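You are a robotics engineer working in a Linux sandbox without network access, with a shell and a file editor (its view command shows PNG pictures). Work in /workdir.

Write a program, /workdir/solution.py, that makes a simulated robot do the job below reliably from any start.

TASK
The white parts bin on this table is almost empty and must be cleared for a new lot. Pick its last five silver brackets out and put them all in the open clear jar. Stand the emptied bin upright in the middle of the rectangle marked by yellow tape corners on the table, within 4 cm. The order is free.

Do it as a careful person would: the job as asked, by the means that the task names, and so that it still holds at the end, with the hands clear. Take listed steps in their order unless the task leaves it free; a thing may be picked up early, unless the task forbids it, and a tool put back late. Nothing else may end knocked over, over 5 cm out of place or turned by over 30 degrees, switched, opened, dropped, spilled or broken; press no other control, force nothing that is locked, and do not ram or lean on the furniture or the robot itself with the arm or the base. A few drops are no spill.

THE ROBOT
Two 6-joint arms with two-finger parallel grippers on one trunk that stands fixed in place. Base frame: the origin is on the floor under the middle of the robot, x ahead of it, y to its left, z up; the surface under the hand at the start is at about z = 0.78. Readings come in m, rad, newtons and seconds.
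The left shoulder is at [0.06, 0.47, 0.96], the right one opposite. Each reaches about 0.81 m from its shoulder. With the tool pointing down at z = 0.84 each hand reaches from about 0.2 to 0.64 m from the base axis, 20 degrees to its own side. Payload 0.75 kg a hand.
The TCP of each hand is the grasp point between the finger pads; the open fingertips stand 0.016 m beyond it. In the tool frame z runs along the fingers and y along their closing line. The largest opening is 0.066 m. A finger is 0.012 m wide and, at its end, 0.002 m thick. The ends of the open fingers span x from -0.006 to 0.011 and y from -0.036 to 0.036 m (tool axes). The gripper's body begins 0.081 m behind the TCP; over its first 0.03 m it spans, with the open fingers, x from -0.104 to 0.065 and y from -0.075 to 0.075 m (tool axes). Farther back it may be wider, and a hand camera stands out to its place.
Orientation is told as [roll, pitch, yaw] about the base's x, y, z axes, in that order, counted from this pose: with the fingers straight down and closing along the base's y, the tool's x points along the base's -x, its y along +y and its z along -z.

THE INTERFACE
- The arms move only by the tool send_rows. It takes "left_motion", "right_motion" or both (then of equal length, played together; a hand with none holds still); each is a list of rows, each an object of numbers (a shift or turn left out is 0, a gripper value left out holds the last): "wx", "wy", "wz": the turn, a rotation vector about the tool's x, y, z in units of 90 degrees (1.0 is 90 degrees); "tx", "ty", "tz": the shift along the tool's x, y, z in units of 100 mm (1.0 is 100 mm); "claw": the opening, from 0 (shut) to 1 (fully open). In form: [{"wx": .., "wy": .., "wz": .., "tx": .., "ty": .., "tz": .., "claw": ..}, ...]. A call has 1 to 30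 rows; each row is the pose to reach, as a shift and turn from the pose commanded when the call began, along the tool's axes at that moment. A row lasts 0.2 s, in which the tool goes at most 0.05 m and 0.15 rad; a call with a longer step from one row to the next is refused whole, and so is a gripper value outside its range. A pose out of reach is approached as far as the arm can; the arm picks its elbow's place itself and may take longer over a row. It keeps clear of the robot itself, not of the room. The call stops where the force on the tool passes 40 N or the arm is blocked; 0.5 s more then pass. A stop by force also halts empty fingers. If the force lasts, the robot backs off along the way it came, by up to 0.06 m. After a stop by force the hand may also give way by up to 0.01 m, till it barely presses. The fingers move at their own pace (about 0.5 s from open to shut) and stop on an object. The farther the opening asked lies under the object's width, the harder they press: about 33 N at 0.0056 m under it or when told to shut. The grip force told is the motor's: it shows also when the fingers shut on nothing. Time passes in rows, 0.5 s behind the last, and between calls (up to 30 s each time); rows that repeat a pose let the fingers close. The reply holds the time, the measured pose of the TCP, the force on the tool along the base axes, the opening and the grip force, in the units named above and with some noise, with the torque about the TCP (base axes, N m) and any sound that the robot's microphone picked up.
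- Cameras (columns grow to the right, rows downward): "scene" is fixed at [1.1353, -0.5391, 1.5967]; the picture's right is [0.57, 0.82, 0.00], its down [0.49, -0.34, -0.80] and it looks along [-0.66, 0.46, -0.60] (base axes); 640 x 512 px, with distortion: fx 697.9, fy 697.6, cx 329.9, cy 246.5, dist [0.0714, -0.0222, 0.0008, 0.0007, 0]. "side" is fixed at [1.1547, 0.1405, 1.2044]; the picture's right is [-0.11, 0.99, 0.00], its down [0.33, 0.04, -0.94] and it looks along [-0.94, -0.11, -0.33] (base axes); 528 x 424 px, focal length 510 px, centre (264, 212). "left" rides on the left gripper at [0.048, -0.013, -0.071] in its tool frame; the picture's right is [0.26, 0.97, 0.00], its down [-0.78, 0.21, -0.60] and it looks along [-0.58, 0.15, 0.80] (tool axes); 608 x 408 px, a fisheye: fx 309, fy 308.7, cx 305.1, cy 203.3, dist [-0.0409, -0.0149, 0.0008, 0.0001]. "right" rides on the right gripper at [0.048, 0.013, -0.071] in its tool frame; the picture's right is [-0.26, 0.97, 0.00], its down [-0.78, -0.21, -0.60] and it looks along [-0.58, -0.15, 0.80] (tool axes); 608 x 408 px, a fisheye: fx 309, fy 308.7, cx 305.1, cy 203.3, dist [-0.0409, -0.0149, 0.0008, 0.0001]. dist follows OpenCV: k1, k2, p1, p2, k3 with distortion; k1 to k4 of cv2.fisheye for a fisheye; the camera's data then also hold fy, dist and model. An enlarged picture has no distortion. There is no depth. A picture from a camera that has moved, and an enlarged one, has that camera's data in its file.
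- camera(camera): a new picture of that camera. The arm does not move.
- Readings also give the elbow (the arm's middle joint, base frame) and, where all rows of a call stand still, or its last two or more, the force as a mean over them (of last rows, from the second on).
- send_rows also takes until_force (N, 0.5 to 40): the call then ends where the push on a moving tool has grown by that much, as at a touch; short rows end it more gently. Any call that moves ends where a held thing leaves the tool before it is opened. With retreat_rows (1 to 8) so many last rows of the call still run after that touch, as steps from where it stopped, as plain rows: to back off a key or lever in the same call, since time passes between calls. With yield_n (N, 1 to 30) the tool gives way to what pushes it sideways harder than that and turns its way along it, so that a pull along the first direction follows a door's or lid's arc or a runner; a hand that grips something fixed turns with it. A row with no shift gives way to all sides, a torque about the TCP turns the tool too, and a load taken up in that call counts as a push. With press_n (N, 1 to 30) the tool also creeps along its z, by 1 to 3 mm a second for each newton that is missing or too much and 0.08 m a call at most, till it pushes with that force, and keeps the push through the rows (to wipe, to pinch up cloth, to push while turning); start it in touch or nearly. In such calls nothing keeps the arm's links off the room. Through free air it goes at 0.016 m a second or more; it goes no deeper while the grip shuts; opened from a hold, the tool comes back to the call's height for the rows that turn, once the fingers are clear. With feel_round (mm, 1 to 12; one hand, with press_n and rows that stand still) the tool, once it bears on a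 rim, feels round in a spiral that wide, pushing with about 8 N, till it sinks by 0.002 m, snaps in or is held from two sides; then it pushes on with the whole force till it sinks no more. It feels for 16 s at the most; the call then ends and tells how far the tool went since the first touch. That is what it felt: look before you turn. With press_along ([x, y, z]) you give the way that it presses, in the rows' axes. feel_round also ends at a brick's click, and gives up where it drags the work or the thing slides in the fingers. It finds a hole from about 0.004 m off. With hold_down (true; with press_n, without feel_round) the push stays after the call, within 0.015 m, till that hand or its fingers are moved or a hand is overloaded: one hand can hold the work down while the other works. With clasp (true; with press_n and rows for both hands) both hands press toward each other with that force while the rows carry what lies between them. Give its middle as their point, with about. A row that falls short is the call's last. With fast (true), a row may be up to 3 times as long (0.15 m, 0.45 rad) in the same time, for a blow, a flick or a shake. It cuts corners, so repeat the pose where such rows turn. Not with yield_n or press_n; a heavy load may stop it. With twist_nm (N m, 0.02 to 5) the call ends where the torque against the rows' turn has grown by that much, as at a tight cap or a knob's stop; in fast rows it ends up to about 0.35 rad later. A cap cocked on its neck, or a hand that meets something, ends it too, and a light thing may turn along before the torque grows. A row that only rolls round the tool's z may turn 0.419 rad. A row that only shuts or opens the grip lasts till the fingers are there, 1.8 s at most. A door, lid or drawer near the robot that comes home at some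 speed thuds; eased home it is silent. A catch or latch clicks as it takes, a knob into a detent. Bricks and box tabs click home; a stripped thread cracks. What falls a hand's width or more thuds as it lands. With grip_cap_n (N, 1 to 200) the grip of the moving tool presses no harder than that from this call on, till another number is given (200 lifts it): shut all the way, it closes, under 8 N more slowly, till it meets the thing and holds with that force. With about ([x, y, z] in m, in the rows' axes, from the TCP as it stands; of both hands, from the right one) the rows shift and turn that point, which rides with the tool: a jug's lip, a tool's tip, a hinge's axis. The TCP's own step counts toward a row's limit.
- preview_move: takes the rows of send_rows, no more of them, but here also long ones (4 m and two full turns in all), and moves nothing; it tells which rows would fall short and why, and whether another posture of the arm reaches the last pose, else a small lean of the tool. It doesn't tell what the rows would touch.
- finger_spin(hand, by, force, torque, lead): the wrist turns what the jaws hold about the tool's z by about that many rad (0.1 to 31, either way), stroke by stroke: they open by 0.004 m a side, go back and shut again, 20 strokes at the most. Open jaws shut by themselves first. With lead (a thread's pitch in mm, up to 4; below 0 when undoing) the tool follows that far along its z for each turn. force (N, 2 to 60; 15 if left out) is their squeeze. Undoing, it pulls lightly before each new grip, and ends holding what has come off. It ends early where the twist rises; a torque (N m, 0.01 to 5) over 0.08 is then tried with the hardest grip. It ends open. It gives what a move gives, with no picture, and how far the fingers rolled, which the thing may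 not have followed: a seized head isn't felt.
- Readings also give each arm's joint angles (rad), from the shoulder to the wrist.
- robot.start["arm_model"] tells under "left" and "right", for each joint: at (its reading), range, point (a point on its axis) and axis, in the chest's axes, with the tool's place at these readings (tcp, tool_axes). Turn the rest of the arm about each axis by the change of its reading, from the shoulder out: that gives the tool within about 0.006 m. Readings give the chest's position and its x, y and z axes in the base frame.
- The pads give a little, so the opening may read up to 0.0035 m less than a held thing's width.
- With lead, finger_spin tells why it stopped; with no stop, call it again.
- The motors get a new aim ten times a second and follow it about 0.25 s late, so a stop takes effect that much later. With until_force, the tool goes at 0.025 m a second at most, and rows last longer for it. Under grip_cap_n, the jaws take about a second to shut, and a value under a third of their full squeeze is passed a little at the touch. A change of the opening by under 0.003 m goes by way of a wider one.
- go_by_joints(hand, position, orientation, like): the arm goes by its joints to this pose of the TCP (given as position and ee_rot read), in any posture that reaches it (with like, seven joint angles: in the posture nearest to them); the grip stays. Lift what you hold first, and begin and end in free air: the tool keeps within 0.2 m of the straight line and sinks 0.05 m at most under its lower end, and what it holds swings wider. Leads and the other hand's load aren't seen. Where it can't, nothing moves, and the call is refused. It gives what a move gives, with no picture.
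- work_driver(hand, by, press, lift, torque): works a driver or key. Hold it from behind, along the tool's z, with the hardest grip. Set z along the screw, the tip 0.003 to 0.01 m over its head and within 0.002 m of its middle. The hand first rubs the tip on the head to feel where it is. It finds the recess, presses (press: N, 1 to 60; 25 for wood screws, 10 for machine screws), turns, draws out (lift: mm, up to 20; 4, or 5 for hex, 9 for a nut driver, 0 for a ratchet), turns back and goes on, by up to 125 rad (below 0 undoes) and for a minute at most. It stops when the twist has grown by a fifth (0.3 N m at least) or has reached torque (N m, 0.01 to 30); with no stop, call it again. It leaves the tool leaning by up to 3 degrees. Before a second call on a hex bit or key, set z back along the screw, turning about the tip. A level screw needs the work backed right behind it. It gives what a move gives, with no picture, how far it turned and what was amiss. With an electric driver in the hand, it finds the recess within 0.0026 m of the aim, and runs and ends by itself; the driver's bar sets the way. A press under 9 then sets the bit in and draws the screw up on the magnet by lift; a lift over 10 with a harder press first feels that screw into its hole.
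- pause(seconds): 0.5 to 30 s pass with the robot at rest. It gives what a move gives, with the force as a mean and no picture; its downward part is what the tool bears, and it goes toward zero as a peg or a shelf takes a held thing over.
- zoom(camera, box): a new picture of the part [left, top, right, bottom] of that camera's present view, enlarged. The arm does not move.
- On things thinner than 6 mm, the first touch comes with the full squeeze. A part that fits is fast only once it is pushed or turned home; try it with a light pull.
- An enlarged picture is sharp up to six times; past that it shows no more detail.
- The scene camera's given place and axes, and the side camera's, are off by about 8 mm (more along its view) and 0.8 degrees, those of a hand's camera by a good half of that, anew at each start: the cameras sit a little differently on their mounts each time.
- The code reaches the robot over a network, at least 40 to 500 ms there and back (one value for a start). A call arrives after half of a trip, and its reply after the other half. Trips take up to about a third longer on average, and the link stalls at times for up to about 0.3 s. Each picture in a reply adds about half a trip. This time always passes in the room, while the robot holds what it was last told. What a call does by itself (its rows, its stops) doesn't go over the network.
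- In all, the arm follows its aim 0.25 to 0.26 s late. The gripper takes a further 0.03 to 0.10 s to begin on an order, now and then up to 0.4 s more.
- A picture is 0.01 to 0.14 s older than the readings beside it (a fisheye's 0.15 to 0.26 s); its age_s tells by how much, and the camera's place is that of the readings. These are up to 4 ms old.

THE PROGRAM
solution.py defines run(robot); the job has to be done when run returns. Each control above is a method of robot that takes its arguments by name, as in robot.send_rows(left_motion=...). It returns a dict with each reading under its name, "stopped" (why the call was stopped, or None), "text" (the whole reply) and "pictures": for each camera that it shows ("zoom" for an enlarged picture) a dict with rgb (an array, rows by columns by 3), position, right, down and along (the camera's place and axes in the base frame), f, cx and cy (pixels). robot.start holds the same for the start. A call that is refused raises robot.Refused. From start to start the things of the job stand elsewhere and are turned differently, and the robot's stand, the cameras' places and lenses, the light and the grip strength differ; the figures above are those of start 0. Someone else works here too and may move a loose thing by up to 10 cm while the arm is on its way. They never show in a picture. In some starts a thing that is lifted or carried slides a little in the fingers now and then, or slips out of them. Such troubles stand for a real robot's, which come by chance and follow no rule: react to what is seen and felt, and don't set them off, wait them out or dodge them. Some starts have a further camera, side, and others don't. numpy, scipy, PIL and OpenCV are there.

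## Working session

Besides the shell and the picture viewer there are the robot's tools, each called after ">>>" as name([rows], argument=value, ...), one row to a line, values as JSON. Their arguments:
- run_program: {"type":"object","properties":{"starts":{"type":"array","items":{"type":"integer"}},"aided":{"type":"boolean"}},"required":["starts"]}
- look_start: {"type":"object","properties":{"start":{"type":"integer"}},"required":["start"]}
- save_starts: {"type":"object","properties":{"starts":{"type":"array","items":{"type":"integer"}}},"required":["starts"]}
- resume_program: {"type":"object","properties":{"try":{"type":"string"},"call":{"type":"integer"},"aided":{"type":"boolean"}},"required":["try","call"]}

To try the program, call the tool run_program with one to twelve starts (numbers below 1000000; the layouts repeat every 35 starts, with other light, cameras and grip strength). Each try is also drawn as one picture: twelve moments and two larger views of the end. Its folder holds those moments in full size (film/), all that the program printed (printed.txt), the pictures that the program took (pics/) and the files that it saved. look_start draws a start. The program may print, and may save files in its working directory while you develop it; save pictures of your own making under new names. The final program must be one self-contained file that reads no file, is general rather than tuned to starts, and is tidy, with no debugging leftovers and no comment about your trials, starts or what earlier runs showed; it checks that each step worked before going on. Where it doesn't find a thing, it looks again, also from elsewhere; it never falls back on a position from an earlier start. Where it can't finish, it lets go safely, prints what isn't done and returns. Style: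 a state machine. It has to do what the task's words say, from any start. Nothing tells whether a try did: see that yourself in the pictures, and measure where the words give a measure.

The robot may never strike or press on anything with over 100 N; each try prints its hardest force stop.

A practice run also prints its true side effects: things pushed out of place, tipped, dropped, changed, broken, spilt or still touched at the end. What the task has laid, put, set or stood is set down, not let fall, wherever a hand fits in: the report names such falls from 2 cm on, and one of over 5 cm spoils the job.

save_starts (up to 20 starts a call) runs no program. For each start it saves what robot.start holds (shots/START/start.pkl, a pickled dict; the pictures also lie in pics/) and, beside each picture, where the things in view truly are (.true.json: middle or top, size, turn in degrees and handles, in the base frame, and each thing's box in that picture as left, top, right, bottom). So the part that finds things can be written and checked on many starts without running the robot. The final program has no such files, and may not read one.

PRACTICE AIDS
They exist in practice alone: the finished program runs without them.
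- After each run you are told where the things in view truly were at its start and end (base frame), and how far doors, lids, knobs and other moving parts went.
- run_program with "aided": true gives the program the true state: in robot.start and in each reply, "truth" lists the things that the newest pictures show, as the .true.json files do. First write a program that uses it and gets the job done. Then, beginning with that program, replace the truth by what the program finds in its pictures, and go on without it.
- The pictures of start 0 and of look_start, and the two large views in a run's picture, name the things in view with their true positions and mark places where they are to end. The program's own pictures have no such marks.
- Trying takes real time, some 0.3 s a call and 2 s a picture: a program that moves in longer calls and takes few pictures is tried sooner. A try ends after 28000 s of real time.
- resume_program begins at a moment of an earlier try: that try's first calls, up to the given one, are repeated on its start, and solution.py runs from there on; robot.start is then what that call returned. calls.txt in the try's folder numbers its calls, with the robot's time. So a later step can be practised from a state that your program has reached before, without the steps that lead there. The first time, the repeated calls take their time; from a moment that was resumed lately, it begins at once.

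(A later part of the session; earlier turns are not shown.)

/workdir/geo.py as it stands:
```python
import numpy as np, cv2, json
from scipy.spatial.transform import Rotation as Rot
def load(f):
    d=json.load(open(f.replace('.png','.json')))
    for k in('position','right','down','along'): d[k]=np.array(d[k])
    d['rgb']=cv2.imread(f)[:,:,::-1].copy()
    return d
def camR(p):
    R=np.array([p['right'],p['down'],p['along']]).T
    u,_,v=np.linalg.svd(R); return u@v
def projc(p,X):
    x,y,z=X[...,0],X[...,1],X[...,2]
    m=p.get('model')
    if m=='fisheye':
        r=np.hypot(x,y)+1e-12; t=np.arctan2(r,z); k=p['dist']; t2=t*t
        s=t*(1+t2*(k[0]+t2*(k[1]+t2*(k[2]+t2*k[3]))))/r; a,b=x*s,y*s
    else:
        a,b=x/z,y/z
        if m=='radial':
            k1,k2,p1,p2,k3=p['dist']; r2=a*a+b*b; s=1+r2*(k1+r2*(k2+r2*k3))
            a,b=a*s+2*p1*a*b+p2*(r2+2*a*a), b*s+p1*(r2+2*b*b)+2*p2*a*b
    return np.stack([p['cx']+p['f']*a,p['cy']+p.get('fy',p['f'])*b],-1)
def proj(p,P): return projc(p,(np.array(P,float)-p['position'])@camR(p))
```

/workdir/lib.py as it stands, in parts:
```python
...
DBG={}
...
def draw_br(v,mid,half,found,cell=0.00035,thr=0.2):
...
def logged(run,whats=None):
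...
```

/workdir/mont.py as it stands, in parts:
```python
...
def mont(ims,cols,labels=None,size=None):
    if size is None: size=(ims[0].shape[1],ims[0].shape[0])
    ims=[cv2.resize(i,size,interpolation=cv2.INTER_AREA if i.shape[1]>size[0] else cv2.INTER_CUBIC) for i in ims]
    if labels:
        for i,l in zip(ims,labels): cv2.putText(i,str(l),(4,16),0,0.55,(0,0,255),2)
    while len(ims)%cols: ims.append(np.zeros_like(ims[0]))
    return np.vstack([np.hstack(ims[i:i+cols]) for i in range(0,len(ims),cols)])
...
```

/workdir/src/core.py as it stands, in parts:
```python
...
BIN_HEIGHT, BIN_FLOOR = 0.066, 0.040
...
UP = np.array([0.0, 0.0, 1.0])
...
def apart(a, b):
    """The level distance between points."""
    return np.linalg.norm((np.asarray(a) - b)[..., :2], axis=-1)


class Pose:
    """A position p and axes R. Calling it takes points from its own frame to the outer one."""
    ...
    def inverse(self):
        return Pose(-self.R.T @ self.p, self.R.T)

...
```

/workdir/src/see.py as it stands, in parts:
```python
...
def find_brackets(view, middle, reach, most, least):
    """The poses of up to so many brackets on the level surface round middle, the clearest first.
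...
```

View /workdir/start0/pics/000_scene.png

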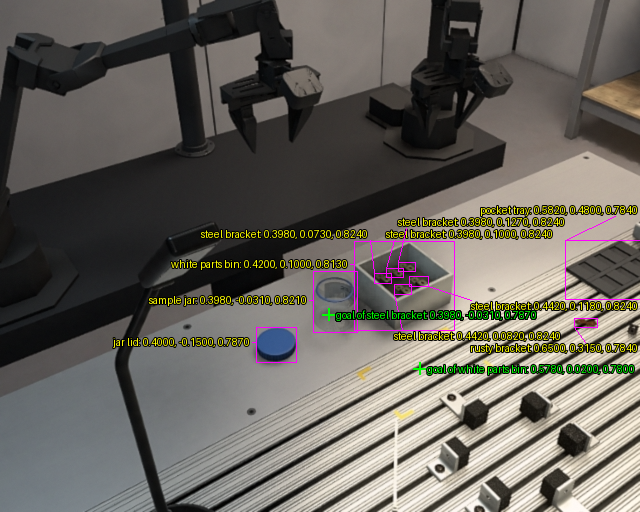

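>>> run_program(starts=[1,2,3,16,22,9,10,13], aided=true)

```text
start 1: the program ran to its end; ended at 551 s after 344 calls; force stops 0; side effects: none; picture: runs/022_start1/film.png
truly, at the start (base frame, m): steel bracket middle [0.398, 0.05, 0.824], turned 0.0 degrees; sample jar middle [0.394, -0.101, 0.821], turned -115.0 degrees; steel bracket middle [0.398, 0.077, 0.824], turned 0.0 degrees; steel bracket middle [0.398, 0.023, 0.824], turned 0.0 degrees; steel bracket middle [0.442, 0.068, 0.824], turned 0.0 degrees; steel bracket middle [0.442, 0.032, 0.824], turned 0.0 degrees; white parts bin middle [0.42, 0.05, 0.813], turned -90.0 degrees; yellow tape marks top [0.578, -0.03, 0.78], turned -90.0 degrees; jar lid middle [0.4, -0.2, 0.787], turned -90.0 degrees; rusty bracket middle [0.65, 0.265, 0.784], turned -127.0 degrees
truly, at the end (base frame, m): steel bracket middle [0.378, -0.104, 0.791], turned -56.0 degrees; sample jar middle [0.394, -0.102, 0.821], turned -118.0 degrees; steel bracket middle [0.411, -0.088, 0.788], turned 132.0 degrees; steel bracket middle [0.385, -0.114, 0.789], turned -95.0 degrees; steel bracket middle [0.406, -0.111, 0.788], turned -60.0 degrees; steel bracket middle [0.392, -0.087, 0.791], turned 131.0 degrees; white parts bin middle [0.557, -0.033, 0.813], turned -90.0 degrees; yellow tape marks top [0.578, -0.03, 0.78], turned -90.0 degrees; jar lid middle [0.4, -0.2, 0.787], turned -90.0 degrees
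truly, parts that move: lamp button slides from 0 (shut) to 2 (open) mm: -0 at the start, -0 to -0 on the way, -0 at the end; left cupboard right door turns from 0 (shut) to 100 (open) degrees: 0 at the start, 0 to 0 on the way, 0 at the end; index button slides from 0 (shut) to 3 (open) mm: -0 at the start, -0 to -0 on the way, -0 at the end
  drop 1 u=0.50 at [ 0.397 -0.013] on table: [] in jar 0 counted 0
  MOVED 75 pick tcp [0.442 0.029 0.842] bracket [0.431, 0.063, 0.825] 31/24 d12
  drop 4 u=0.62 at [ 0.411 -0.051] on table: [([0.451, -0.126], 51.0, 180)] in jar 2 counted 2
  drop 6 u=0.50 at [ 0.411 -0.021] on table: [([0.402, -0.042], 178.0, 24), ([0.451, -0.126], 51.0, 180)] in jar 3 counted 3
  MOVED 223 pick tcp [0.381 0.006 0.867] bin [0.419, 0.054, 0.813] -92/0 d5
  MOVED 224 pick tcp [0.38  0.008 0.87 ] bin [0.421, 0.048, 0.813] -89/0 d6
  MOVED 243 pick tcp [ 0.4   -0.029  0.806] bin [0.422, 0.053, 0.813] -88/0 d4
visits next_chore:4 prepare:3 survey:3 choose_bracket:15 approach:13 pick:10 carry:8 note_loss:3 release:5 search_table:25 note_miss:5 plan_push:3 push:2 finish:1

start 2: the program ran to its end; ended at 467 s after 341 calls; force stops 0; side effects: none; picture: runs/022_start2/film.png
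truly, at the start (base frame, m): steel bracket middle [0.398, 0.05, 0.824], turned 0.0 degrees; sample jar middle [0.405, -0.076, 0.821], turned -100.0 degrees; steel bracket middle [0.398, 0.077, 0.824], turned 0.0 degrees; steel bracket middle [0.398, 0.023, 0.824], turned 0.0 degrees; steel bracket middle [0.442, 0.068, 0.824], turned 0.0 degrees; steel bracket middle [0.442, 0.032, 0.824], turned 0.0 degrees; white parts bin middle [0.42, 0.05, 0.813], turned -90.0 degrees; yellow tape marks top [0.578, -0.03, 0.78], turned -90.0 degrees; jar lid middle [0.4, -0.2, 0.787], turned -90.0 degrees; rusty bracket middle [0.65, 0.265, 0.784], turned -127.0 degrees
truly, at the end (base frame, m): steel bracket middle [0.388, -0.072, 0.791], turned 51.0 degrees; sample jar middle [0.413, -0.084, 0.821], turned -109.0 degrees; steel bracket middle [0.421, -0.095, 0.788], turned -60.0 degrees; steel bracket middle [0.417, -0.094, 0.79], turned -46.0 degrees; steel bracket middle [0.42, -0.087, 0.792], turned -50.0 degrees; steel bracket middle [0.425, -0.067, 0.789], turned -36.0 degrees; white parts bin middle [0.547, -0.03, 0.813], turned -59.0 degrees; yellow tape marks top [0.578, -0.03, 0.78], turned -90.0 degrees; jar lid middle [0.4, -0.2, 0.787], turned -90.0 degrees
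truly, parts that move: left cupboard right door turns from 0 (shut) to 100 (open) degrees: 0 at the start, 0 to 0 on the way, 0 at the end; index button slides from 0 (shut) to 3 (open) mm: -0 at the start, -0 to -0 on the way, -0 at the end
  drop 2 u=-0.09 at [0.396 0.058] on table: [] in jar 1 counted 1
  drop 4 u=0.13 at [0.403 0.044] on table: [] in jar 2 counted 2
  drop 6 u=0.78 at [ 0.418 -0.047] on table: [([0.485, -0.118], -14.0, 156)] in jar 3 counted 3
  MOVED 228 pick tcp [ 0.39  -0.015  0.856] bin [0.38, 0.059, 0.813] -54/0 d41
  MOVED 229 pick tcp [ 0.389 -0.018  0.899] bin [0.376, 0.056, 0.813] -56/0 d5
  !! 229 pick tcp [ 0.389 -0.018  0.899] ['stopped in row 5 (right hand): the held thing left the tool; the commanded pose is now the measured one']
  MOVED 321 push tcp [0.379 0.058 0.829] jar [0.413, -0.084, 0.821] -109/0 d11
visits next_chore:4 prepare:3 survey:3 choose_bracket:13 approach:11 pick:9 carry:8 release:5 note_loss:4 search_table:29 note_miss:2 plan_push:3 push:2 finish:1

start 3: the program ran to its end; ended at 585 s after 317 calls; force stops 0; side effects: none; picture: runs/022_start3/film.png
truly, at the start (base frame, m): steel bracket middle [0.398, 0.05, 0.824], turned 0.0 degrees; sample jar middle [0.395, -0.095, 0.821], turned 76.0 degrees; steel bracket middle [0.398, 0.077, 0.824], turned 0.0 degrees; steel bracket middle [0.398, 0.023, 0.824], turned 0.0 degrees; steel bracket middle [0.442, 0.068, 0.824], turned 0.0 degrees; steel bracket middle [0.442, 0.032, 0.824], turned 0.0 degrees; white parts bin middle [0.42, 0.05, 0.813], turned -90.0 degrees; yellow tape marks top [0.578, -0.03, 0.78], turned -90.0 degrees; jar lid middle [0.4, -0.2, 0.787], turned -90.0 degrees; rusty bracket middle [0.65, 0.265, 0.784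], turned -127.0 degrees
truly, at the end (base frame, m): steel bracket middle [0.398, -0.089, 0.788], turned -19.0 degrees; sample jar middle [0.394, -0.096, 0.821], turned 76.0 degrees; steel bracket middle [0.397, -0.106, 0.789], turned -138.0 degrees; steel bracket middle [0.413, -0.114, 0.801], turned 65.0 degrees; steel bracket middle [0.46, -0.167, 0.784], turned 164.0 degrees; steel bracket middle [0.383, -0.105, 0.789], turned 119.0 degrees; white parts bin middle [0.559, -0.031, 0.813], turned -90.0 degrees; yellow tape marks top [0.578, -0.03, 0.78], turned -90.0 degrees; jar lid middle [0.4, -0.2, 0.787], turned -90.0 degrees
truly, parts that move: lamp button slides from 0 (shut) to 2 (open) mm: -0 at the start, -0 to -0 on the way, -0 at the end; left cupboard right door turns from 0 (shut) to 100 (open) degrees: 0 at the start, 0 to 0 on the way, 0 at the end; index button slides from 0 (shut) to 3 (open) mm: -0 at the start, -0 to -0 on the way, -0 at the end
  MOVED 21 pick tcp [0.404 0.08  0.836] bracket [0.399, 0.047, 0.824] 0/0 d3; bracket [0.399, 0.02, 0.824] 1/0 d3; bin [0.421, 0.047, 0.813] -90/0 d3
  MOVED 44 pick tcp [0.404 0.05  0.836] bracket [0.4, 0.017, 0.824] 1/0 d3
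  MOVED 86 pick tcp [0.446 0.067 0.837] bin [0.422, 0.042, 0.813] -90/0 d3
  drop 4 u=0.49 at [ 0.424 -0.012] on table: [] in jar 3 counted 3
  drop 5 u=0.38 at [ 0.436 -0.001] on table: [([0.46, -0.167], 164.0, 0)] in jar 3 counted 3
  drop 6 u=0.12 at [0.441 0.016] on table: [([0.46, -0.167], 164.0, 0)] in jar 3 counted 3
visits next_chore:6 prepare:5 survey:5 choose_bracket:12 approach:8 pick:7 carry:7 release:4 note_loss:3 search_table:40 note_miss:1 plan_push:3 push:2 finish:1
Not done: only 4 of 5 brackets are known to be in the jar.

start 16: the program ran to its end; ended at 551 s after 340 calls; force stops 0; side effects: none; picture: runs/022_start16/film.png
truly, at the start (base frame, m): steel bracket middle [0.408, 0.067, 0.824], turned -2.0 degrees; sample jar middle [0.406, -0.08, 0.821], turned 109.0 degrees; steel bracket middle [0.409, 0.094, 0.824], turned -2.0 degrees; steel bracket middle [0.407, 0.04, 0.824], turned -2.0 degrees; steel bracket middle [0.453, 0.083, 0.824], turned -2.0 degrees; steel bracket middle [0.451, 0.047, 0.824], turned -2.0 degrees; white parts bin middle [0.43, 0.066, 0.813], turned -92.0 degrees; yellow tape marks top [0.578, -0.03, 0.78], turned -90.0 degrees; jar lid middle [0.4, -0.2, 0.787], turned -90.0 degrees; rusty bracket middle [0.65, 0.265, 0.784], turned -127.0 degrees
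truly, at the end (base frame, m): steel bracket middle [0.383, -0.1, 0.791], turned -34.0 degrees; sample jar middle [0.403, -0.081, 0.821], turned 108.0 degrees; steel bracket middle [0.412, -0.09, 0.788], turned -73.0 degrees; steel bracket middle [0.39, -0.086, 0.788], turned -69.0 degrees; steel bracket middle [0.41, -0.066, 0.789], turned -120.0 degrees; steel bracket middle [0.409, -0.075, 0.793], turned -25.0 degrees; white parts bin middle [0.557, -0.038, 0.813], turned -91.0 degrees; yellow tape marks top [0.578, -0.03, 0.78], turned -90.0 degrees; jar lid middle [0.4, -0.2, 0.787], turned -90.0 degrees
truly, parts that move: lamp button slides from 0 (shut) to 2 (open) mm: -0 at the start, -0 to -0 on the way, -0 at the end; lamp head turns from -30 (shut) to 45 (open) degrees: 45 at the start, 45 to 45 on the way, 45 at the end; left cupboard right door turns from 0 (shut) to 100 (open) degrees: 0 at the start, 0 to 0 on the way, 0 at the end; index button slides from 0 (shut) to 3 (open) mm: -0 at the start, -0 to -0 on the way, -0 at the end
  drop 4 u=0.33 at [0.433 0.025] on table: [] in jar 3 counted 3
  drop 5 u=0.69 at [ 0.419 -0.046] on table: [([0.448, -0.011], -9.0, 180)] in jar 3 counted 3
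  MOVED 189 pick tcp [0.433 0.028 0.859] bracket [0.455, 0.03, 0.827] -92/7 d14
  MOVED 190 pick tcp [0.432 0.029 0.855] bracket [0.455, 0.032, 0.824] -92/0 d4
  MOVED 195 note_miss tcp [0.431 0.024 0.892] bracket [0.45, 0.02, 0.824] -94/0 d11; bracket [0.446, -0.02, 0.784] -4/180 d9; bin [0.426, 0.052, 0.813] -94/0 d11
  drop 6 u=-0.00 at [0.449 0.017] on table: [([0.446, -0.021], -4.0, 180)] in jar 3 counted 3
visits next_chore:5 prepare:4 survey:4 choose_bracket:14 approach:11 pick:9 carry:8 release:5 note_loss:3 search_table:36 note_miss:3 plan_push:3 push:2 finish:1

start 22: the program ran to its end; ended at 817 s after 545 calls; force stops 0; side effects: none; picture: runs/022_start22/film.png
truly, at the start (base frame, m): steel bracket middle [0.398, 0.1, 0.824], turned 0.0 degrees; sample jar middle [0.401, -0.034, 0.821], turned 32.0 degrees; steel bracket middle [0.398, 0.127, 0.824], turned 0.0 degrees; steel bracket middle [0.398, 0.073, 0.824], turned 0.0 degrees; steel bracket middle [0.442, 0.118, 0.824], turned 0.0 degrees; steel bracket middle [0.442, 0.082, 0.824], turned 0.0 degrees; white parts bin middle [0.42, 0.1, 0.813], turned -90.0 degrees; yellow tape marks top [0.578, 0.02, 0.78], turned -90.0 degrees; jar lid middle [0.4, -0.15, 0.787], turned -90.0 degrees; rusty bracket middle [0.65, 0.315, 0.784], turned -127.0 degrees; pocket tray middle [0.582, 0.48, 0.784], turned -90.0 degrees
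truly, at the end (base frame, m): steel bracket middle [0.401, -0.04, 0.792], turned -49.0 degrees; sample jar middle [0.396, -0.038, 0.821], turned 35.0 degrees; steel bracket middle [0.402, -0.045, 0.79], turned -51.0 degrees; steel bracket middle [0.404, -0.046, 0.788], turned -51.0 degrees; steel bracket middle [0.441, -0.008, 0.784], turned -2.0 degrees; steel bracket middle [0.386, -0.02, 0.791], turned 36.0 degrees; white parts bin middle [0.565, 0.018, 0.813], turned -90.0 degrees; yellow tape marks top [0.578, 0.02, 0.78], turned -90.0 degrees; jar lid middle [0.4, -0.15, 0.787], turned -90.0 degrees
truly, parts that move: left cupboard right door turns from 0 (shut) to 100 (open) degrees: 0 at the start, 0 to 0 on the way, 0 at the end; index button slides from 0 (shut) to 3 (open) mm: -0 at the start, -0 to -0 on the way, -0 at the end; reset button slides from 0 (shut) to 3 (open) mm: -0 at the start, -0 to -0 on the way, -0 at the end
  MOVED 41 pick tcp [0.448 0.122 0.836] bracket [0.399, 0.096, 0.824] 0/0 d4; bracket [0.443, 0.078, 0.824] 0/0 d4; bin [0.421, 0.096, 0.813] -90/0 d3
  drop 2 u=0.72 at [0.414 0.017] on table: [([0.434, 0.01], -2.0, 180)] in jar 1 counted 1
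  drop 5 u=0.05 at [0.44 0.08] on table: [([0.434, 0.01], -2.0, 180)] in jar 3 counted 3
  drop 6 u=0.47 at [0.424 0.039] on table: [([0.434, 0.01], -2.0, 180)] in jar 3 counted 3
  MOVED 239 pick tcp [0.39  0.03  0.862] bin [0.427, 0.098, 0.813] -87/0 d7
  MOVED 369 pick tcp [0.613 0.06  0.86 ] bin [0.562, 0.016, 0.813] -89/0 d7
  MOVED 370 pick tcp [0.611 0.058 0.86 ] bin [0.565, 0.018, 0.813] -90/0 d4
  MOVED 414 pick tcp [0.439 0.018 0.796] jar [0.397, -0.038, 0.821] 35/0 d6
  MOVED 415 pick tcp [0.44  0.016 0.8  ] bracket [0.441, -0.008, 0.784] -2/180 d9
visits next_chore:6 prepare:5 survey:5 choose_bracket:20 approach:22 pick:16 carry:7 release:4 note_loss:3 search_table:82 note_miss:15 plan_push:3 push:2 finish:1
Not done: only 4 of 5 brackets are known to be in the jar.

start 9: the program ran to its end; ended at 248 s after 196 calls; force stops 0; side effects: none; picture: runs/022_start9/film.png
truly, at the start (base frame, m): steel bracket middle [0.398, 0.05, 0.824], turned 0.0 degrees; sample jar middle [0.401, -0.095, 0.821], turned 134.0 degrees; steel bracket middle [0.398, 0.077, 0.824], turned 0.0 degrees; steel bracket middle [0.398, 0.023, 0.824], turned 0.0 degrees; steel bracket middle [0.442, 0.068, 0.824], turned 0.0 degrees; steel bracket middle [0.442, 0.032, 0.824], turned 0.0 degrees; white parts bin middle [0.42, 0.05, 0.813], turned -90.0 degrees; yellow tape marks top [0.578, -0.03, 0.78], turned -90.0 degrees; jar lid middle [0.4, -0.2, 0.787], turned -90.0 degrees; rusty bracket middle [0.65, 0.265, 0.784], turned -127.0 degrees; pocket tray middle [0.582, 0.43, 0.784], turned -90.0 degrees; black bracket middle [0.705, 0.315, 0.784], turned -65.0 degrees
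truly, at the end (base frame, m): steel bracket middle [0.398, -0.117, 0.791], turned -173.0 degrees; sample jar middle [0.401, -0.095, 0.821], turned 134.0 degrees; steel bracket middle [0.415, -0.088, 0.788], turned 156.0 degrees; steel bracket middle [0.395, -0.102, 0.793], turned 101.0 degrees; steel bracket middle [0.38, -0.089, 0.788], turned -102.0 degrees; white parts bin middle [0.561, -0.029, 0.813], turned -89.0 degrees; yellow tape marks top [0.578, -0.03, 0.78], turned -90.0 degrees; jar lid middle [0.4, -0.2, 0.787], turned -90.0 degrees
truly, parts that move: lamp button slides from 0 (shut) to 2 (open) mm: -0 at the start, -0 to -0 on the way, -0 at the end; left cupboard right door turns from 0 (shut) to 100 (open) degrees: 0 at the start, 0 to 0 on the way, 0 at the end
  drop 2 u=0.31 at [0.399 0.003] on table: [] in jar 1 counted 1
  drop 4 u=0.17 at [0.401 0.002] on table: [] in jar 2 counted 2
  drop 6 u=-0.09 at [0.44 0.03] on table: [] in jar 3 counted 3
visits next_chore:3 prepare:2 survey:2 choose_bracket:9 approach:8 pick:8 carry:8 release:5 note_loss:3 plan_push:3 push:2 finish:1

start 10: the program ran to its end; ended at 642 s after 456 calls; force stops 0; side effects: none; picture: runs/022_start10/film.png
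truly, at the start (base frame, m): steel bracket middle [0.398, 0.1, 0.824], turned 0.0 degrees; sample jar middle [0.407, -0.032, 0.821], turned 103.0 degrees; steel bracket middle [0.398, 0.127, 0.824], turned 0.0 degrees; steel bracket middle [0.398, 0.073, 0.824], turned 0.0 degrees; steel bracket middle [0.442, 0.118, 0.824], turned 0.0 degrees; steel bracket middle [0.442, 0.082, 0.824], turned 0.0 degrees; white parts bin middle [0.42, 0.1, 0.813], turned -90.0 degrees; yellow tape marks top [0.578, 0.02, 0.78], turned -90.0 degrees; jar lid middle [0.4, -0.15, 0.787], turned -90.0 degrees
truly, at the end (base frame, m): steel bracket middle [0.398, -0.026, 0.791], turned -64.0 degrees; sample jar middle [0.407, -0.032, 0.821], turned 103.0 degrees; steel bracket middle [0.417, -0.043, 0.799], turned -55.0 degrees; steel bracket middle [0.431, -0.024, 0.791], turned -67.0 degrees; steel bracket middle [0.416, -0.018, 0.791], turned 104.0 degrees; steel bracket middle [0.406, -0.035, 0.788], turned -44.0 degrees; white parts bin middle [0.569, 0.018, 0.813], turned -91.0 degrees; yellow tape marks top [0.578, 0.02, 0.78], turned -90.0 degrees; jar lid middle [0.4, -0.15, 0.787], turned -90.0 degrees
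truly, parts that move: lamp button slides from 0 (shut) to 2 (open) mm: -0 at the start, -0 to -0 on the way, -0 at the end; left cupboard right door turns from 0 (shut) to 100 (open) degrees: 0 at the start, 0 to 0 on the way, 0 at the end; index button slides from 0 (shut) to 3 (open) mm: -0 at the start, -0 to -0 on the way, -0 at the end; reset button slides from 0 (shut) to 3 (open) mm: -0 at the start, -0 to -0 on the way, -0 at the end
  drop 3 u=0.65 at [0.419 0.02 ] on table: [([0.468, -0.011], 106.0, 24)] in jar 2 counted 2
  drop 5 u=0.39 at [0.398 0.065] on table: [([0.468, -0.011], 106.0, 24)] in jar 3 counted 3
  drop 6 u=0.44 at [0.418 0.049] on table: [([0.468, -0.011], 106.0, 24)] in jar 3 counted 3
  MOVED 128 pick tcp [0.437 0.132 0.925] bin [0.415, 0.102, 0.813] -88/0 d4
  MOVED 184 approach tcp [0.389 0.176 0.856] bin [0.417, 0.097, 0.813] -90/0 d6
  MOVED 237 pick tcp [0.359 0.04  0.865] bin [0.421, 0.099, 0.813] -89/0 d4
  MOVED 260 pick tcp [0.357 0.05  0.864] bin [0.425, 0.099, 0.813] -87/0 d3
  MOVED 272 pick tcp [0.37  0.043 0.866] bin [0.429, 0.105, 0.813] -90/0 d7
  MOVED 385 pick tcp [ 0.467 -0.002  0.8  ] bin [0.566, 0.021, 0.813] -90/0 d4
visits next_chore:5 prepare:4 survey:4 choose_bracket:19 approach:20 pick:14 carry:8 release:5 note_loss:3 note_miss:12 search_table:49 plan_push:3 push:2 finish:1

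start 13: the program ran to its end; ended at 587 s after 380 calls; force stops 0; side effects: none; picture: runs/022_start13/film.png
truly, at the start (base frame, m): steel bracket middle [0.398, 0.05, 0.824], turned 0.0 degrees; sample jar middle [0.402, -0.083, 0.821], turned 4.0 degrees; steel bracket middle [0.398, 0.077, 0.824], turned 0.0 degrees; steel bracket middle [0.398, 0.023, 0.824], turned 0.0 degrees; steel bracket middle [0.442, 0.068, 0.824], turned 0.0 degrees; steel bracket middle [0.442, 0.032, 0.824], turned 0.0 degrees; white parts bin middle [0.42, 0.05, 0.813], turned -90.0 degrees; yellow tape marks top [0.578, -0.03, 0.78], turned -90.0 degrees; jar lid middle [0.4, -0.2, 0.787], turned -90.0 degrees; rusty bracket middle [0.65, 0.265, 0.784], turned -127.0 degrees
truly, at the end (base frame, m): steel bracket middle [0.4, -0.082, 0.79], turned -62.0 degrees; sample jar middle [0.402, -0.083, 0.821], turned 5.0 degrees; steel bracket middle [0.417, -0.102, 0.8], turned -52.0 degrees; steel bracket middle [0.41, -0.092, 0.788], turned -116.0 degrees; steel bracket middle [0.405, -0.085, 0.799], turned -63.0 degrees; steel bracket middle [0.405, -0.084, 0.802], turned -63.0 degrees; white parts bin middle [0.563, -0.026, 0.813], turned -89.0 degrees; jar lid middle [0.4, -0.2, 0.787], turned -90.0 degrees
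truly, parts that move: lamp button slides from 0 (shut) to 2 (open) mm: -0 at the start, -0 to -0 on the way, -0 at the end; left cupboard right door turns from 0 (shut) to 100 (open) degrees: 0 at the start, 0 to 0 on the way, 0 at the end
  drop 1 u=0.54 at [ 0.406 -0.008] on table: [] in jar 0 counted 0
  drop 2 u=0.78 at [ 0.406 -0.062] on table: [] in jar 1 counted 0
  MOVED 54 pick tcp [0.403 0.051 0.928] bracket [0.41, 0.08, 0.825] -90/24 d6
  drop 6 u=-0.14 at [0.412 0.078] on table: [] in jar 4 counted 3
visits next_chore:6 prepare:5 survey:5 choose_bracket:15 approach:11 pick:7 carry:7 note_loss:3 release:4 note_miss:4 search_table:64 plan_push:3 push:2 finish:1
Not done: only 4 of 5 brackets are known to be in the jar.
```

```bash
cd /workdir && for s in 1 2 3 10 13 16 22; do echo "== $s"; grep -h "^   rim" runs/022_start$s/trace.txt | sed 's/np.float[0-9]*//g' | awk '{printf "%s ", $2} END {print ""}'; done; grep -n -A8 "^21[0-9] approach\|^22[0-9] approach" runs/022_start2/trace.txt | cut -c1-260 | head -60
```

```text
== 1
[(0.26, [(0.3, [(0.27, [(0.29, [(0.27, [(0.29, [(0.24, [(0.33, [(0.29, [(0.25, [(0.25, [(0.36, [(0.29, [(0.28, [(0.25, [(0.36, [(0.27, [(0.28, [(0.25, [(0.37, [(0.24, [(0.26, [(0.26, [(0.33, [(0.24, [(0.28, [(0.26, [(0.32, 
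== 2
[(0.29, [(0.3, [(0.29, [(0.29, [(0.33, [(0.26, [(0.29, [(0.28, [(0.26, [(0.29, [(0.33, [(0.33, [(0.26, [(0.3, [(0.34, [(0.27, [(0.31, [(0.27, 
== 3
[(0.24, [(0.29, [(0.27, [(0.27, [(0.26, [(0.3, [(0.26, [(0.33, [(0.25, [(0.31, [(0.25, [(0.31, [(0.34, [(0.44, [(0.41, [(0.3, [(0.32, [(0.26, [(0.27, [(0.35, 
== 10
[(0.25, [(0.3, [(0.28, [(0.29, [(0.31, [(0.28, [(0.31, [(0.36, [(0.3, [(0.36, [(0.31, [(0.35, [(0.33, [(0.37, [(0.29, [(0.31, [(0.28, [(0.3, [(0.29, [(0.4, [(0.41, [(0.41, [(0.28, [(0.27, 
== 13
[(0.28, [(0.29, [(0.27, [(0.29, [(0.27, [(0.28, [(0.26, [(0.33, [(0.27, [(0.3, [(0.26, [(0.32, [(0.31, [(0.36, [(0.33, [(0.28, [(0.36, [(0.33, [(0.35, [(0.36, [(0.37, [(0.33, [(0.37, [(0.36, [(0.31, 
== 16
[(0.27, [(0.29, [(0.3, [(0.28, [(0.29, [(0.28, [(0.26, [(0.29, [(0.26, [(0.27, [(0.27, [(0.26, [(0.26, [(0.3, [(0.28, [(0.32, [(0.33, [(0.35, [(0.38, [(0.34, [(0.33, 
== 22
[(0.26, [(0.28, [(0.28, [(0.3, [(0.3, [(0.27, [(0.31, [(0.33, [(0.29, [(0.27, [(0.31, [(0.33, [(0.3, [(0.27, [(0.31, [(0.33, [(0.29, [(0.28, [(0.28, [(0.34, [(0.3, [(0.26, [(0.29, [(0.31, [(0.26, [(0.34, [(0.39, [(0.37, [(0.34, [(0.39, [(0.42, [(0.42, [(0.26, [(0.35, [(0.36, [(0.36, [(0.33, 
146:210 approach t 281.4 right hand [0.3285 0.0032 0.9977] w 0.0662 F 29
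147-   grasp [ 0.3886 -0.0111  0.8487] misses 1 slant -0.36 axis [-0.16  0.27 -0.95] opening 0.025 room [1.8, 14.0] true []
148-   hover [(0.2, [0.3872, -0.0083], -7, 1.0)] 
149-212 note_miss t 288.2 right hand [ 0.3883 -0.0104  0.8933] w 0.0245 F 10
150-213 choose_bracket t 289.8 right hand [ 0.3858 -0.0117  0.9226] w 0.0245 F 22
151-   brackets [(0.19, [0.4591, 0.0185], 90, 0.0)] [122, 131]
152-   rim [(0.33, [0.3702, 0.008], -90, 0.0)] 
153-   brackets [(0.19, [0.4612, 0.0026], -180, 0.9)] [151, 153]
154-   rim [(0.26, [0.3863, -0.017], -7, 0.0)] 
--
159:221 approach t 302.7 right hand [0.3268 0.0029 0.9914] w 0.0652 F 28
160-   grasp [ 0.385  -0.01    0.8483] misses 2 slant 0.4 axis [ 0.17  0.1  -0.98] opening 0.025 room [0.9, 18.4] true []
161-   hover [(0.31, [0.3906, -0.0156], -7, 0.0)] 
162-223 pick t 306.6 right hand [ 0.3835 -0.0095  0.8892] w 0.025 F 8
163-   down miss [0.3, -0.4, -1.1] lead [-1.2, -2.0, -9.1] axes [ 0.17  0.1  -0.98]
164-229 note_loss t 313.5 right hand [ 0.3891 -0.019   0.8826] w 0.0001 F 10
165-229 choose_bracket t 313.5 right hand [ 0.3891 -0.019   0.8826] w 0.0001 F 0
166-   brackets [(0.2, [0.4134, 0.0235], -135, 0.0)] [131, 139]
167-   rim [(0.27, [0.3805, 0.097], -142, 0.0)] 
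```

```bash
cd /workdir && grep -v "search_table\|^   table" runs/022_start22/trace.txt | sed 's/np.float[0-9]*//g' | awk '$1+0>=225 || f {f=1; print}' | grep "approach\|grasp\|hover\|down\|chore\|note" | cut -c1-250 | head -110
```

```text
231 approach t 332.4 right hand [0.3147 0.0429 0.9873] w 0.0655 F 30
   grasp [0.3891 0.0403 0.85  ] misses 2 slant 1.51 axis [-0.05  0.45 -0.89] opening 0.043 room [2.4, 7.2] true []
   hover [(0.21, [0.3807, 0.0396], -180, 0.9)] 
   down miss [0.4, -0.2, 0.7] lead [-0.2, -2.3, -9.0] axes [-0.05  0.45 -0.89]
239 note_miss t 345.1 right hand [0.3889 0.0347 0.8465] w 0.043 F 14
249 approach t 358.8 right hand [0.307  0.0426 0.9563] w 0.066 F 29
   grasp [0.3988 0.0429 0.8505] misses 3 slant 0.76 axis [ 0.16  0.27 -0.95] opening 0.036 room [2.1, 4.3] true []
   hover [(0.29, [0.3967, 0.0359], -172, 0.0)] 
   down miss [-0.0, -0.6, 0.3] lead [0.4, -2.0, -8.8] axes [ 0.16  0.27 -0.95]
256 note_miss t 369.4 right hand [0.397  0.0354 0.8462] w 0.036 F 15
300 next_chore t 432.1 right hand [ 0.4903 -0.0597  0.9101] w 0.0658 F 0
335 next_chore t 486.6 left hand [0.233  0.2985 1.0388] w 0.0659 F 15
346 approach t 504.5 left hand [0.4678 0.0426 0.9201] w 0.0659 F 24
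   grasp [0.6207 0.0722 0.8485] misses 0 slant 0.23 axis [ 0.41 -0.44 -0.8 ] opening 0.022 room [3.0, 101.0] true []
   hover [(0.25, [0.6123, 0.0729], 7, 1.0)] 
348 note_miss t 509.7 left hand [0.6219 0.0713 0.8952] w 0.0218 F 8
351 approach t 513.7 left hand [0.5167 0.0735 0.9042] w 0.0654 F 29
   grasp [0.6215 0.0583 0.8505] misses 0 slant 0.23 axis [ 0.41 -0.44 -0.8 ] opening 0.022 room [2.4, 97.8] true []
   hover [(0.22, [0.6292, 0.0597], 0, 1.0)] 
353 note_miss t 518.1 left hand [0.6223 0.0568 0.8976] w 0.0216 F 7
356 approach t 521.9 left hand [0.5164 0.0703 0.9061] w 0.066 F 31
   grasp [0.6231 0.0563 0.8508] misses 1 slant 0.23 axis [ 0.41 -0.44 -0.8 ] opening 0.022 room [2.2, 97.4] true []
   hover [(0.25, [0.6315, 0.0486], 0, 1.0)] 
358 note_miss t 526.3 left hand [0.6222 0.0541 0.8947] w 0.0221 F 11
361 approach t 530.0 left hand [0.5173 0.0708 0.9069] w 0.066 F 31
   grasp [0.6208 0.0576 0.8504] misses 2 slant 0.23 axis [ 0.46 -0.38 -0.8 ] opening 0.022 room [2.8, 99.5] true []
   hover [(0.27, [0.6285, 0.0597], 165, 0.9)] 
   down miss [-1.3, 1.3, -4.5] lead [-0.4, -2.0, -0.7] axes [ 0.46 -0.38 -0.8 ]
370 note_miss t 542.9 left hand [0.6171 0.0541 0.8458] w 0.0221 F 29
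377 approach t 551.6 left hand [0.4735 0.0423 0.9235] w 0.0658 F 31
   grasp [0.6276 0.0726 0.8488] misses 1 slant 0.23 axis [ 0.46 -0.38 -0.8 ] opening 0.022 room [4.3, 111.0] true []
   hover [(0.19, [0.6213, 0.0782], -172, 1.0)] 
379 note_miss t 556.4 left hand [0.6285 0.0713 0.8943] w 0.0223 F 10
394 approach t 584.3 left hand [0.412  0.0675 0.9063] w 0.066 F 6
   grasp [0.4353 0.012  0.78  ] misses 0 slant -1.57 axis [ 0.   -0.43 -0.9 ] opening 0.043 room [13.5, 3.9] true [([0.434, 0.01, 0.784], -2.0, 180)]
   hover [(0.37, [0.436, 0.0155], -7, 1.0)] 
   down miss [1.6, -0.6, 6.3] lead [-6.7, 3.6, -22.7] axes [ 0.   -0.43 -0.9 ]
401 note_miss t 594.7 left hand [0.4376 0.0199 0.7829] w 0.0411 F 22
405 approach t 600.2 left hand [0.411  0.0671 0.8968] w 0.0661 F 14
   grasp [0.4353 0.012  0.78  ] misses 1 slant 0.79 axis [ 0.02 -0.15 -0.99] opening 0.043 room [8.6, 3.6] true [([0.434, 0.01, 0.784], -2.0, 180)]
   hover [(0.4, [0.4346, 0.0155], -180, 1.0)] 
   down miss [0.6, -0.1, 5.2] lead [-4.4, 2.8, -18.8] axes [ 0.02 -0.15 -0.99]
415 note_miss t 615.9 left hand [0.4426 0.0156 0.7835] w 0.0422 F 24
425 approach t 631.0 left hand [ 0.4021 -0.0018  0.8977] w 0.0656 F 9
   grasp [ 0.4444 -0.0031  0.78  ] misses 0 slant -1.57 axis [ 0.   -0.56 -0.83] opening 0.043 room [4.2, 0.2] true [([0.441, -0.008, 0.784], -2.0, 180)]
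   hover [(0.4, [0.4444, 0.0004], -180, 0.0)] 
   down miss [3.8, -0.9, 7.3] lead [-8.9, 3.1, -25.2] axes [ 0.   -0.56 -0.83]
433 note_miss t 641.9 left hand [0.4482 0.0045 0.7845] w 0.0439 F 23
437 approach t 647.5 left hand [ 0.401  -0.0022  0.8982] w 0.0656 F 9
   grasp [ 0.4444 -0.0031  0.78  ] misses 1 slant -1.57 axis [ 0.   -0.56 -0.83] opening 0.043 room [4.2, 0.4] true [([0.441, -0.008, 0.784], -2.0, 180)]
   hover [(0.41, [0.4444, 0.0004], -180, 0.0)] 
   down miss [3.7, -0.7, 7.3] lead [-6.1, 2.4, -25.7] axes [ 0.   -0.56 -0.83]
445 note_miss t 658.5 left hand [0.448  0.0047 0.7845] w 0.0437 F 36
449 approach t 664.7 left hand [ 0.4039 -0.0015  0.9267] w 0.0658 F 9
   grasp [ 0.4451 -0.0031  0.78  ] misses 2 slant -1.57 axis [ 0.   -0.56 -0.83] opening 0.043 room [4.2, 0.7] true [([0.441, -0.008, 0.784], -2.0, 180)]
   hover [(0.33, [0.4444, -0.0038], -15, 0.9)] 
   down miss [-0.7, 0.3, 26.9] lead [-10.0, 2.6, -32.9] axes [ 0.   -0.56 -0.83]
454 note_miss t 673.2 left hand [0.4437 0.0016 0.8042] w 0.0426 F 10
458 approach t 678.8 left hand [ 0.4042 -0.0016  0.9269] w 0.066 F 5
   grasp [ 0.4444 -0.0031  0.78  ] misses 3 slant -1.57 axis [ 0.   -0.56 -0.83] opening 0.043 room [4.2, 0.2] true [([0.441, -0.008, 0.784], -2.0, 180)]
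   hover [(0.35, [0.4451, -0.0031], -7, 1.0)] 
   down miss [-0.3, 0.6, 27.5] lead [-10.0, 2.9, -33.5] axes [ 0.   -0.56 -0.83]
463 note_miss t 687.1 left hand [0.4448 0.0025 0.8048] w 0.0431 F 9
495 next_chore t 735.9 left hand [0.5024 0.182  0.9154] w 0.0658 F 0
544 next_chore t 812.7 right hand [ 0.4887 -0.0591  0.9102] w 0.0658 F 0
```

```bash
cd /workdir && cat > t14.py <<'E'
from lib import *
ims=[]
for run in ('020_start3','022_start3','022_start10','022_start22','022_start13'):
    k=0
    for v,e in logged('runs/'+run,('brackets',)):
        br=[t for t in e['truth'] if t['name']=='steel bracket' and t['centre'][2]>0.835]
        mid=e['arg']+(BIN_HEIGHT-BIN_FLOOR)*UP; DBG.pop('brackets',None); find_brackets(v,mid,0.064,1,0.2)
        s,P=DBG['brackets'][0]
        real=[t for t in br if apart(t['centre'],P.p)<0.02]
        if (real or br or s>0.38) and k<6:
            k+=1
            print(run,e['n'],round(s,2),P.p.round(3),'local',Pose(*e['bin']).inverse()(P.p).round(3),[(t['centre'],t['yaw'],t['tilt']) for t in br])
            ims.append(draw_br(v,mid,0.085,DBG['brackets'],0.0006))
cv2.imwrite('v/a.png',mont.mont(ims[:15],5,size=(280,280)))
E
timeout 560 python3 t14.py
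```

```text
020_start3 13 0.59 [0.399 0.084 0.848] local [-0.026  0.032  0.07 ] []
020_start3 35 0.49 [0.389 0.048 0.848] local [-0.036 -0.002  0.071] []
020_start3 58 0.49 [0.398 0.033 0.848] local [-0.028 -0.015  0.07 ] []
020_start3 78 0.44 [0.436 0.042 0.848] local [ 0.01  -0.007  0.071] []
020_start3 93 0.43 [0.436 0.042 0.848] local [ 0.01  -0.007  0.071] []
020_start3 109 0.38 [0.418 0.063 0.848] local [-0.008  0.015  0.071] [([0.424, -0.017, 0.85], -23.0, 0)]
022_start3 13 0.58 [0.399 0.084 0.847] local [-0.026  0.032  0.07 ] []
022_start3 36 0.48 [0.389 0.048 0.848] local [-0.036 -0.002  0.07 ] []
022_start3 57 0.48 [0.4   0.032 0.847] local [-0.028 -0.015  0.07 ] []
022_start3 78 0.44 [0.436 0.072 0.848] local [0.011 0.025 0.07 ] []
022_start3 262 0.44 [ 0.629 -0.075  0.849] local [ 0.061 -0.049  0.07 ] []
022_start3 264 0.41 [ 0.628 -0.01   0.848] local [0.064 0.021 0.073] []
022_start10 13 0.6 [0.394 0.101 0.848] local [-0.027  0.002  0.071] []
022_start10 33 0.57 [0.393 0.101 0.848] local [-0.027  0.001  0.07 ] []
022_start10 54 0.6 [0.43  0.115 0.849] local [0.01  0.017 0.07 ] []
022_start10 69 0.58 [0.392 0.077 0.848] local [-0.027 -0.022  0.071] []
022_start10 89 0.5 [0.392 0.123 0.849] local [-0.027  0.025  0.07 ] []
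022_start10 104 0.52 [0.415 0.109 0.848] local [-0.003  0.01   0.071] []
022_start22 13 0.62 [0.393 0.128 0.849] local [-0.027  0.025  0.071] []
022_start22 34 0.61 [0.432 0.123 0.849] local [0.013 0.021 0.07 ] []
022_start22 49 0.55 [0.395 0.106 0.85 ] local [-0.025  0.006  0.07 ] []
022_start22 70 0.58 [0.394 0.101 0.849] local [-0.027  0.001  0.071] []
022_start22 91 0.52 [0.432 0.085 0.849] local [ 0.011 -0.014  0.071] []
022_start22 351 0.39 [0.622 0.058 0.851] local [0.062 0.038 0.073] []
022_start13 13 0.58 [0.398 0.079 0.848] local [-0.027  0.032  0.07 ] []
022_start13 29 0.48 [0.39  0.045 0.848] local [-0.035 -0.002  0.07 ] []
022_start13 45 0.49 [0.397 0.054 0.848] local [-0.027  0.007  0.071] []
022_start13 66 0.47 [0.435 0.071 0.848] local [0.011 0.024 0.07 ] []
022_start13 88 0.44 [0.435 0.039 0.848] local [ 0.01  -0.007  0.071] []
022_start13 131 0.42 [0.411 0.049 0.848] local [-0.015  0.003  0.07 ] []
```

```bash
cd /workdir && cat > t14.py <<'E'
from lib import *
ims=[]
for run in ('020_start3','022_start3','022_start10','022_start22','022_start13','022_start2'):
    k=0
    for v,e in logged('runs/'+run,('brackets',)):
        br=[t for t in e['truth'] if t['name']=='steel bracket' and t['centre'][2]>0.835]
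        inbin=[t for t in e['truth'] if t['name']=='steel bracket' and 0.815<t['centre'][2]<0.835]
        if inbin: continue
        mid=e['arg']+(BIN_HEIGHT-BIN_FLOOR)*UP; DBG.pop('brackets',None); find_brackets(v,mid,0.064,1,0.2)
        s,P=DBG['brackets'][0]
        if (br or s>0.345) and k<(6 if br else 2):
            k+=1
            print(run,e['n'],round(s,2),P.p.round(3),'local',Pose(*e['bin']).inverse()(P.p).round(3),[(t['centre'],t['yaw'],t['tilt']) for t in br])
            ims.append(draw_br(v,mid,0.085,DBG['brackets'],0.0006))
cv2.imwrite('v/a.png',mont.mont(ims[:15],5,size=(280,280)))
E
timeout 560 python3 t14.py
```

```text
020_start3 146 0.34 [ 0.43  -0.014  0.847] local [ 0.003 -0.06   0.071] [([0.424, -0.017, 0.85], -23.0, 0)]
020_start3 148 0.28 [0.391 0.107 0.85 ] local [-0.035  0.059  0.073] [([0.424, -0.017, 0.85], -23.0, 0)]
020_start3 150 0.36 [ 0.43  -0.014  0.847] local [ 0.003 -0.06   0.07 ] [([0.424, -0.017, 0.85], -23.0, 0)]
020_start3 152 0.38 [ 0.431 -0.014  0.848] local [ 0.003 -0.06   0.071] [([0.424, -0.017, 0.85], -23.0, 0)]
020_start3 192 0.28 [ 0.42  -0.01   0.853] local [ 0.002 -0.062  0.071] [([0.424, -0.017, 0.85], -23.0, 0)]
020_start3 194 0.38 [ 0.419 -0.008  0.854] local [ 0.002 -0.062  0.07 ] [([0.424, -0.017, 0.85], -23.0, 0)]
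022_start3 262 0.44 [ 0.629 -0.075  0.849] local [ 0.061 -0.049  0.07 ] []
022_start3 264 0.41 [ 0.628 -0.01   0.848] local [0.064 0.021 0.073] []
022_start10 230 0.36 [0.361 0.047 0.851] local [-0.064 -0.053  0.073] []
022_start10 244 0.36 [0.365 0.047 0.852] local [-0.064 -0.054  0.073] []
022_start22 351 0.39 [0.622 0.058 0.851] local [0.062 0.038 0.073] []
022_start22 356 0.37 [0.623 0.056 0.851] local [0.064 0.036 0.073] []
022_start13 288 0.36 [ 0.627 -0.085  0.852] local [ 0.058 -0.054  0.07 ] []
022_start13 332 0.36 [ 0.631 -0.071  0.854] local [ 0.062 -0.046  0.073] []
```

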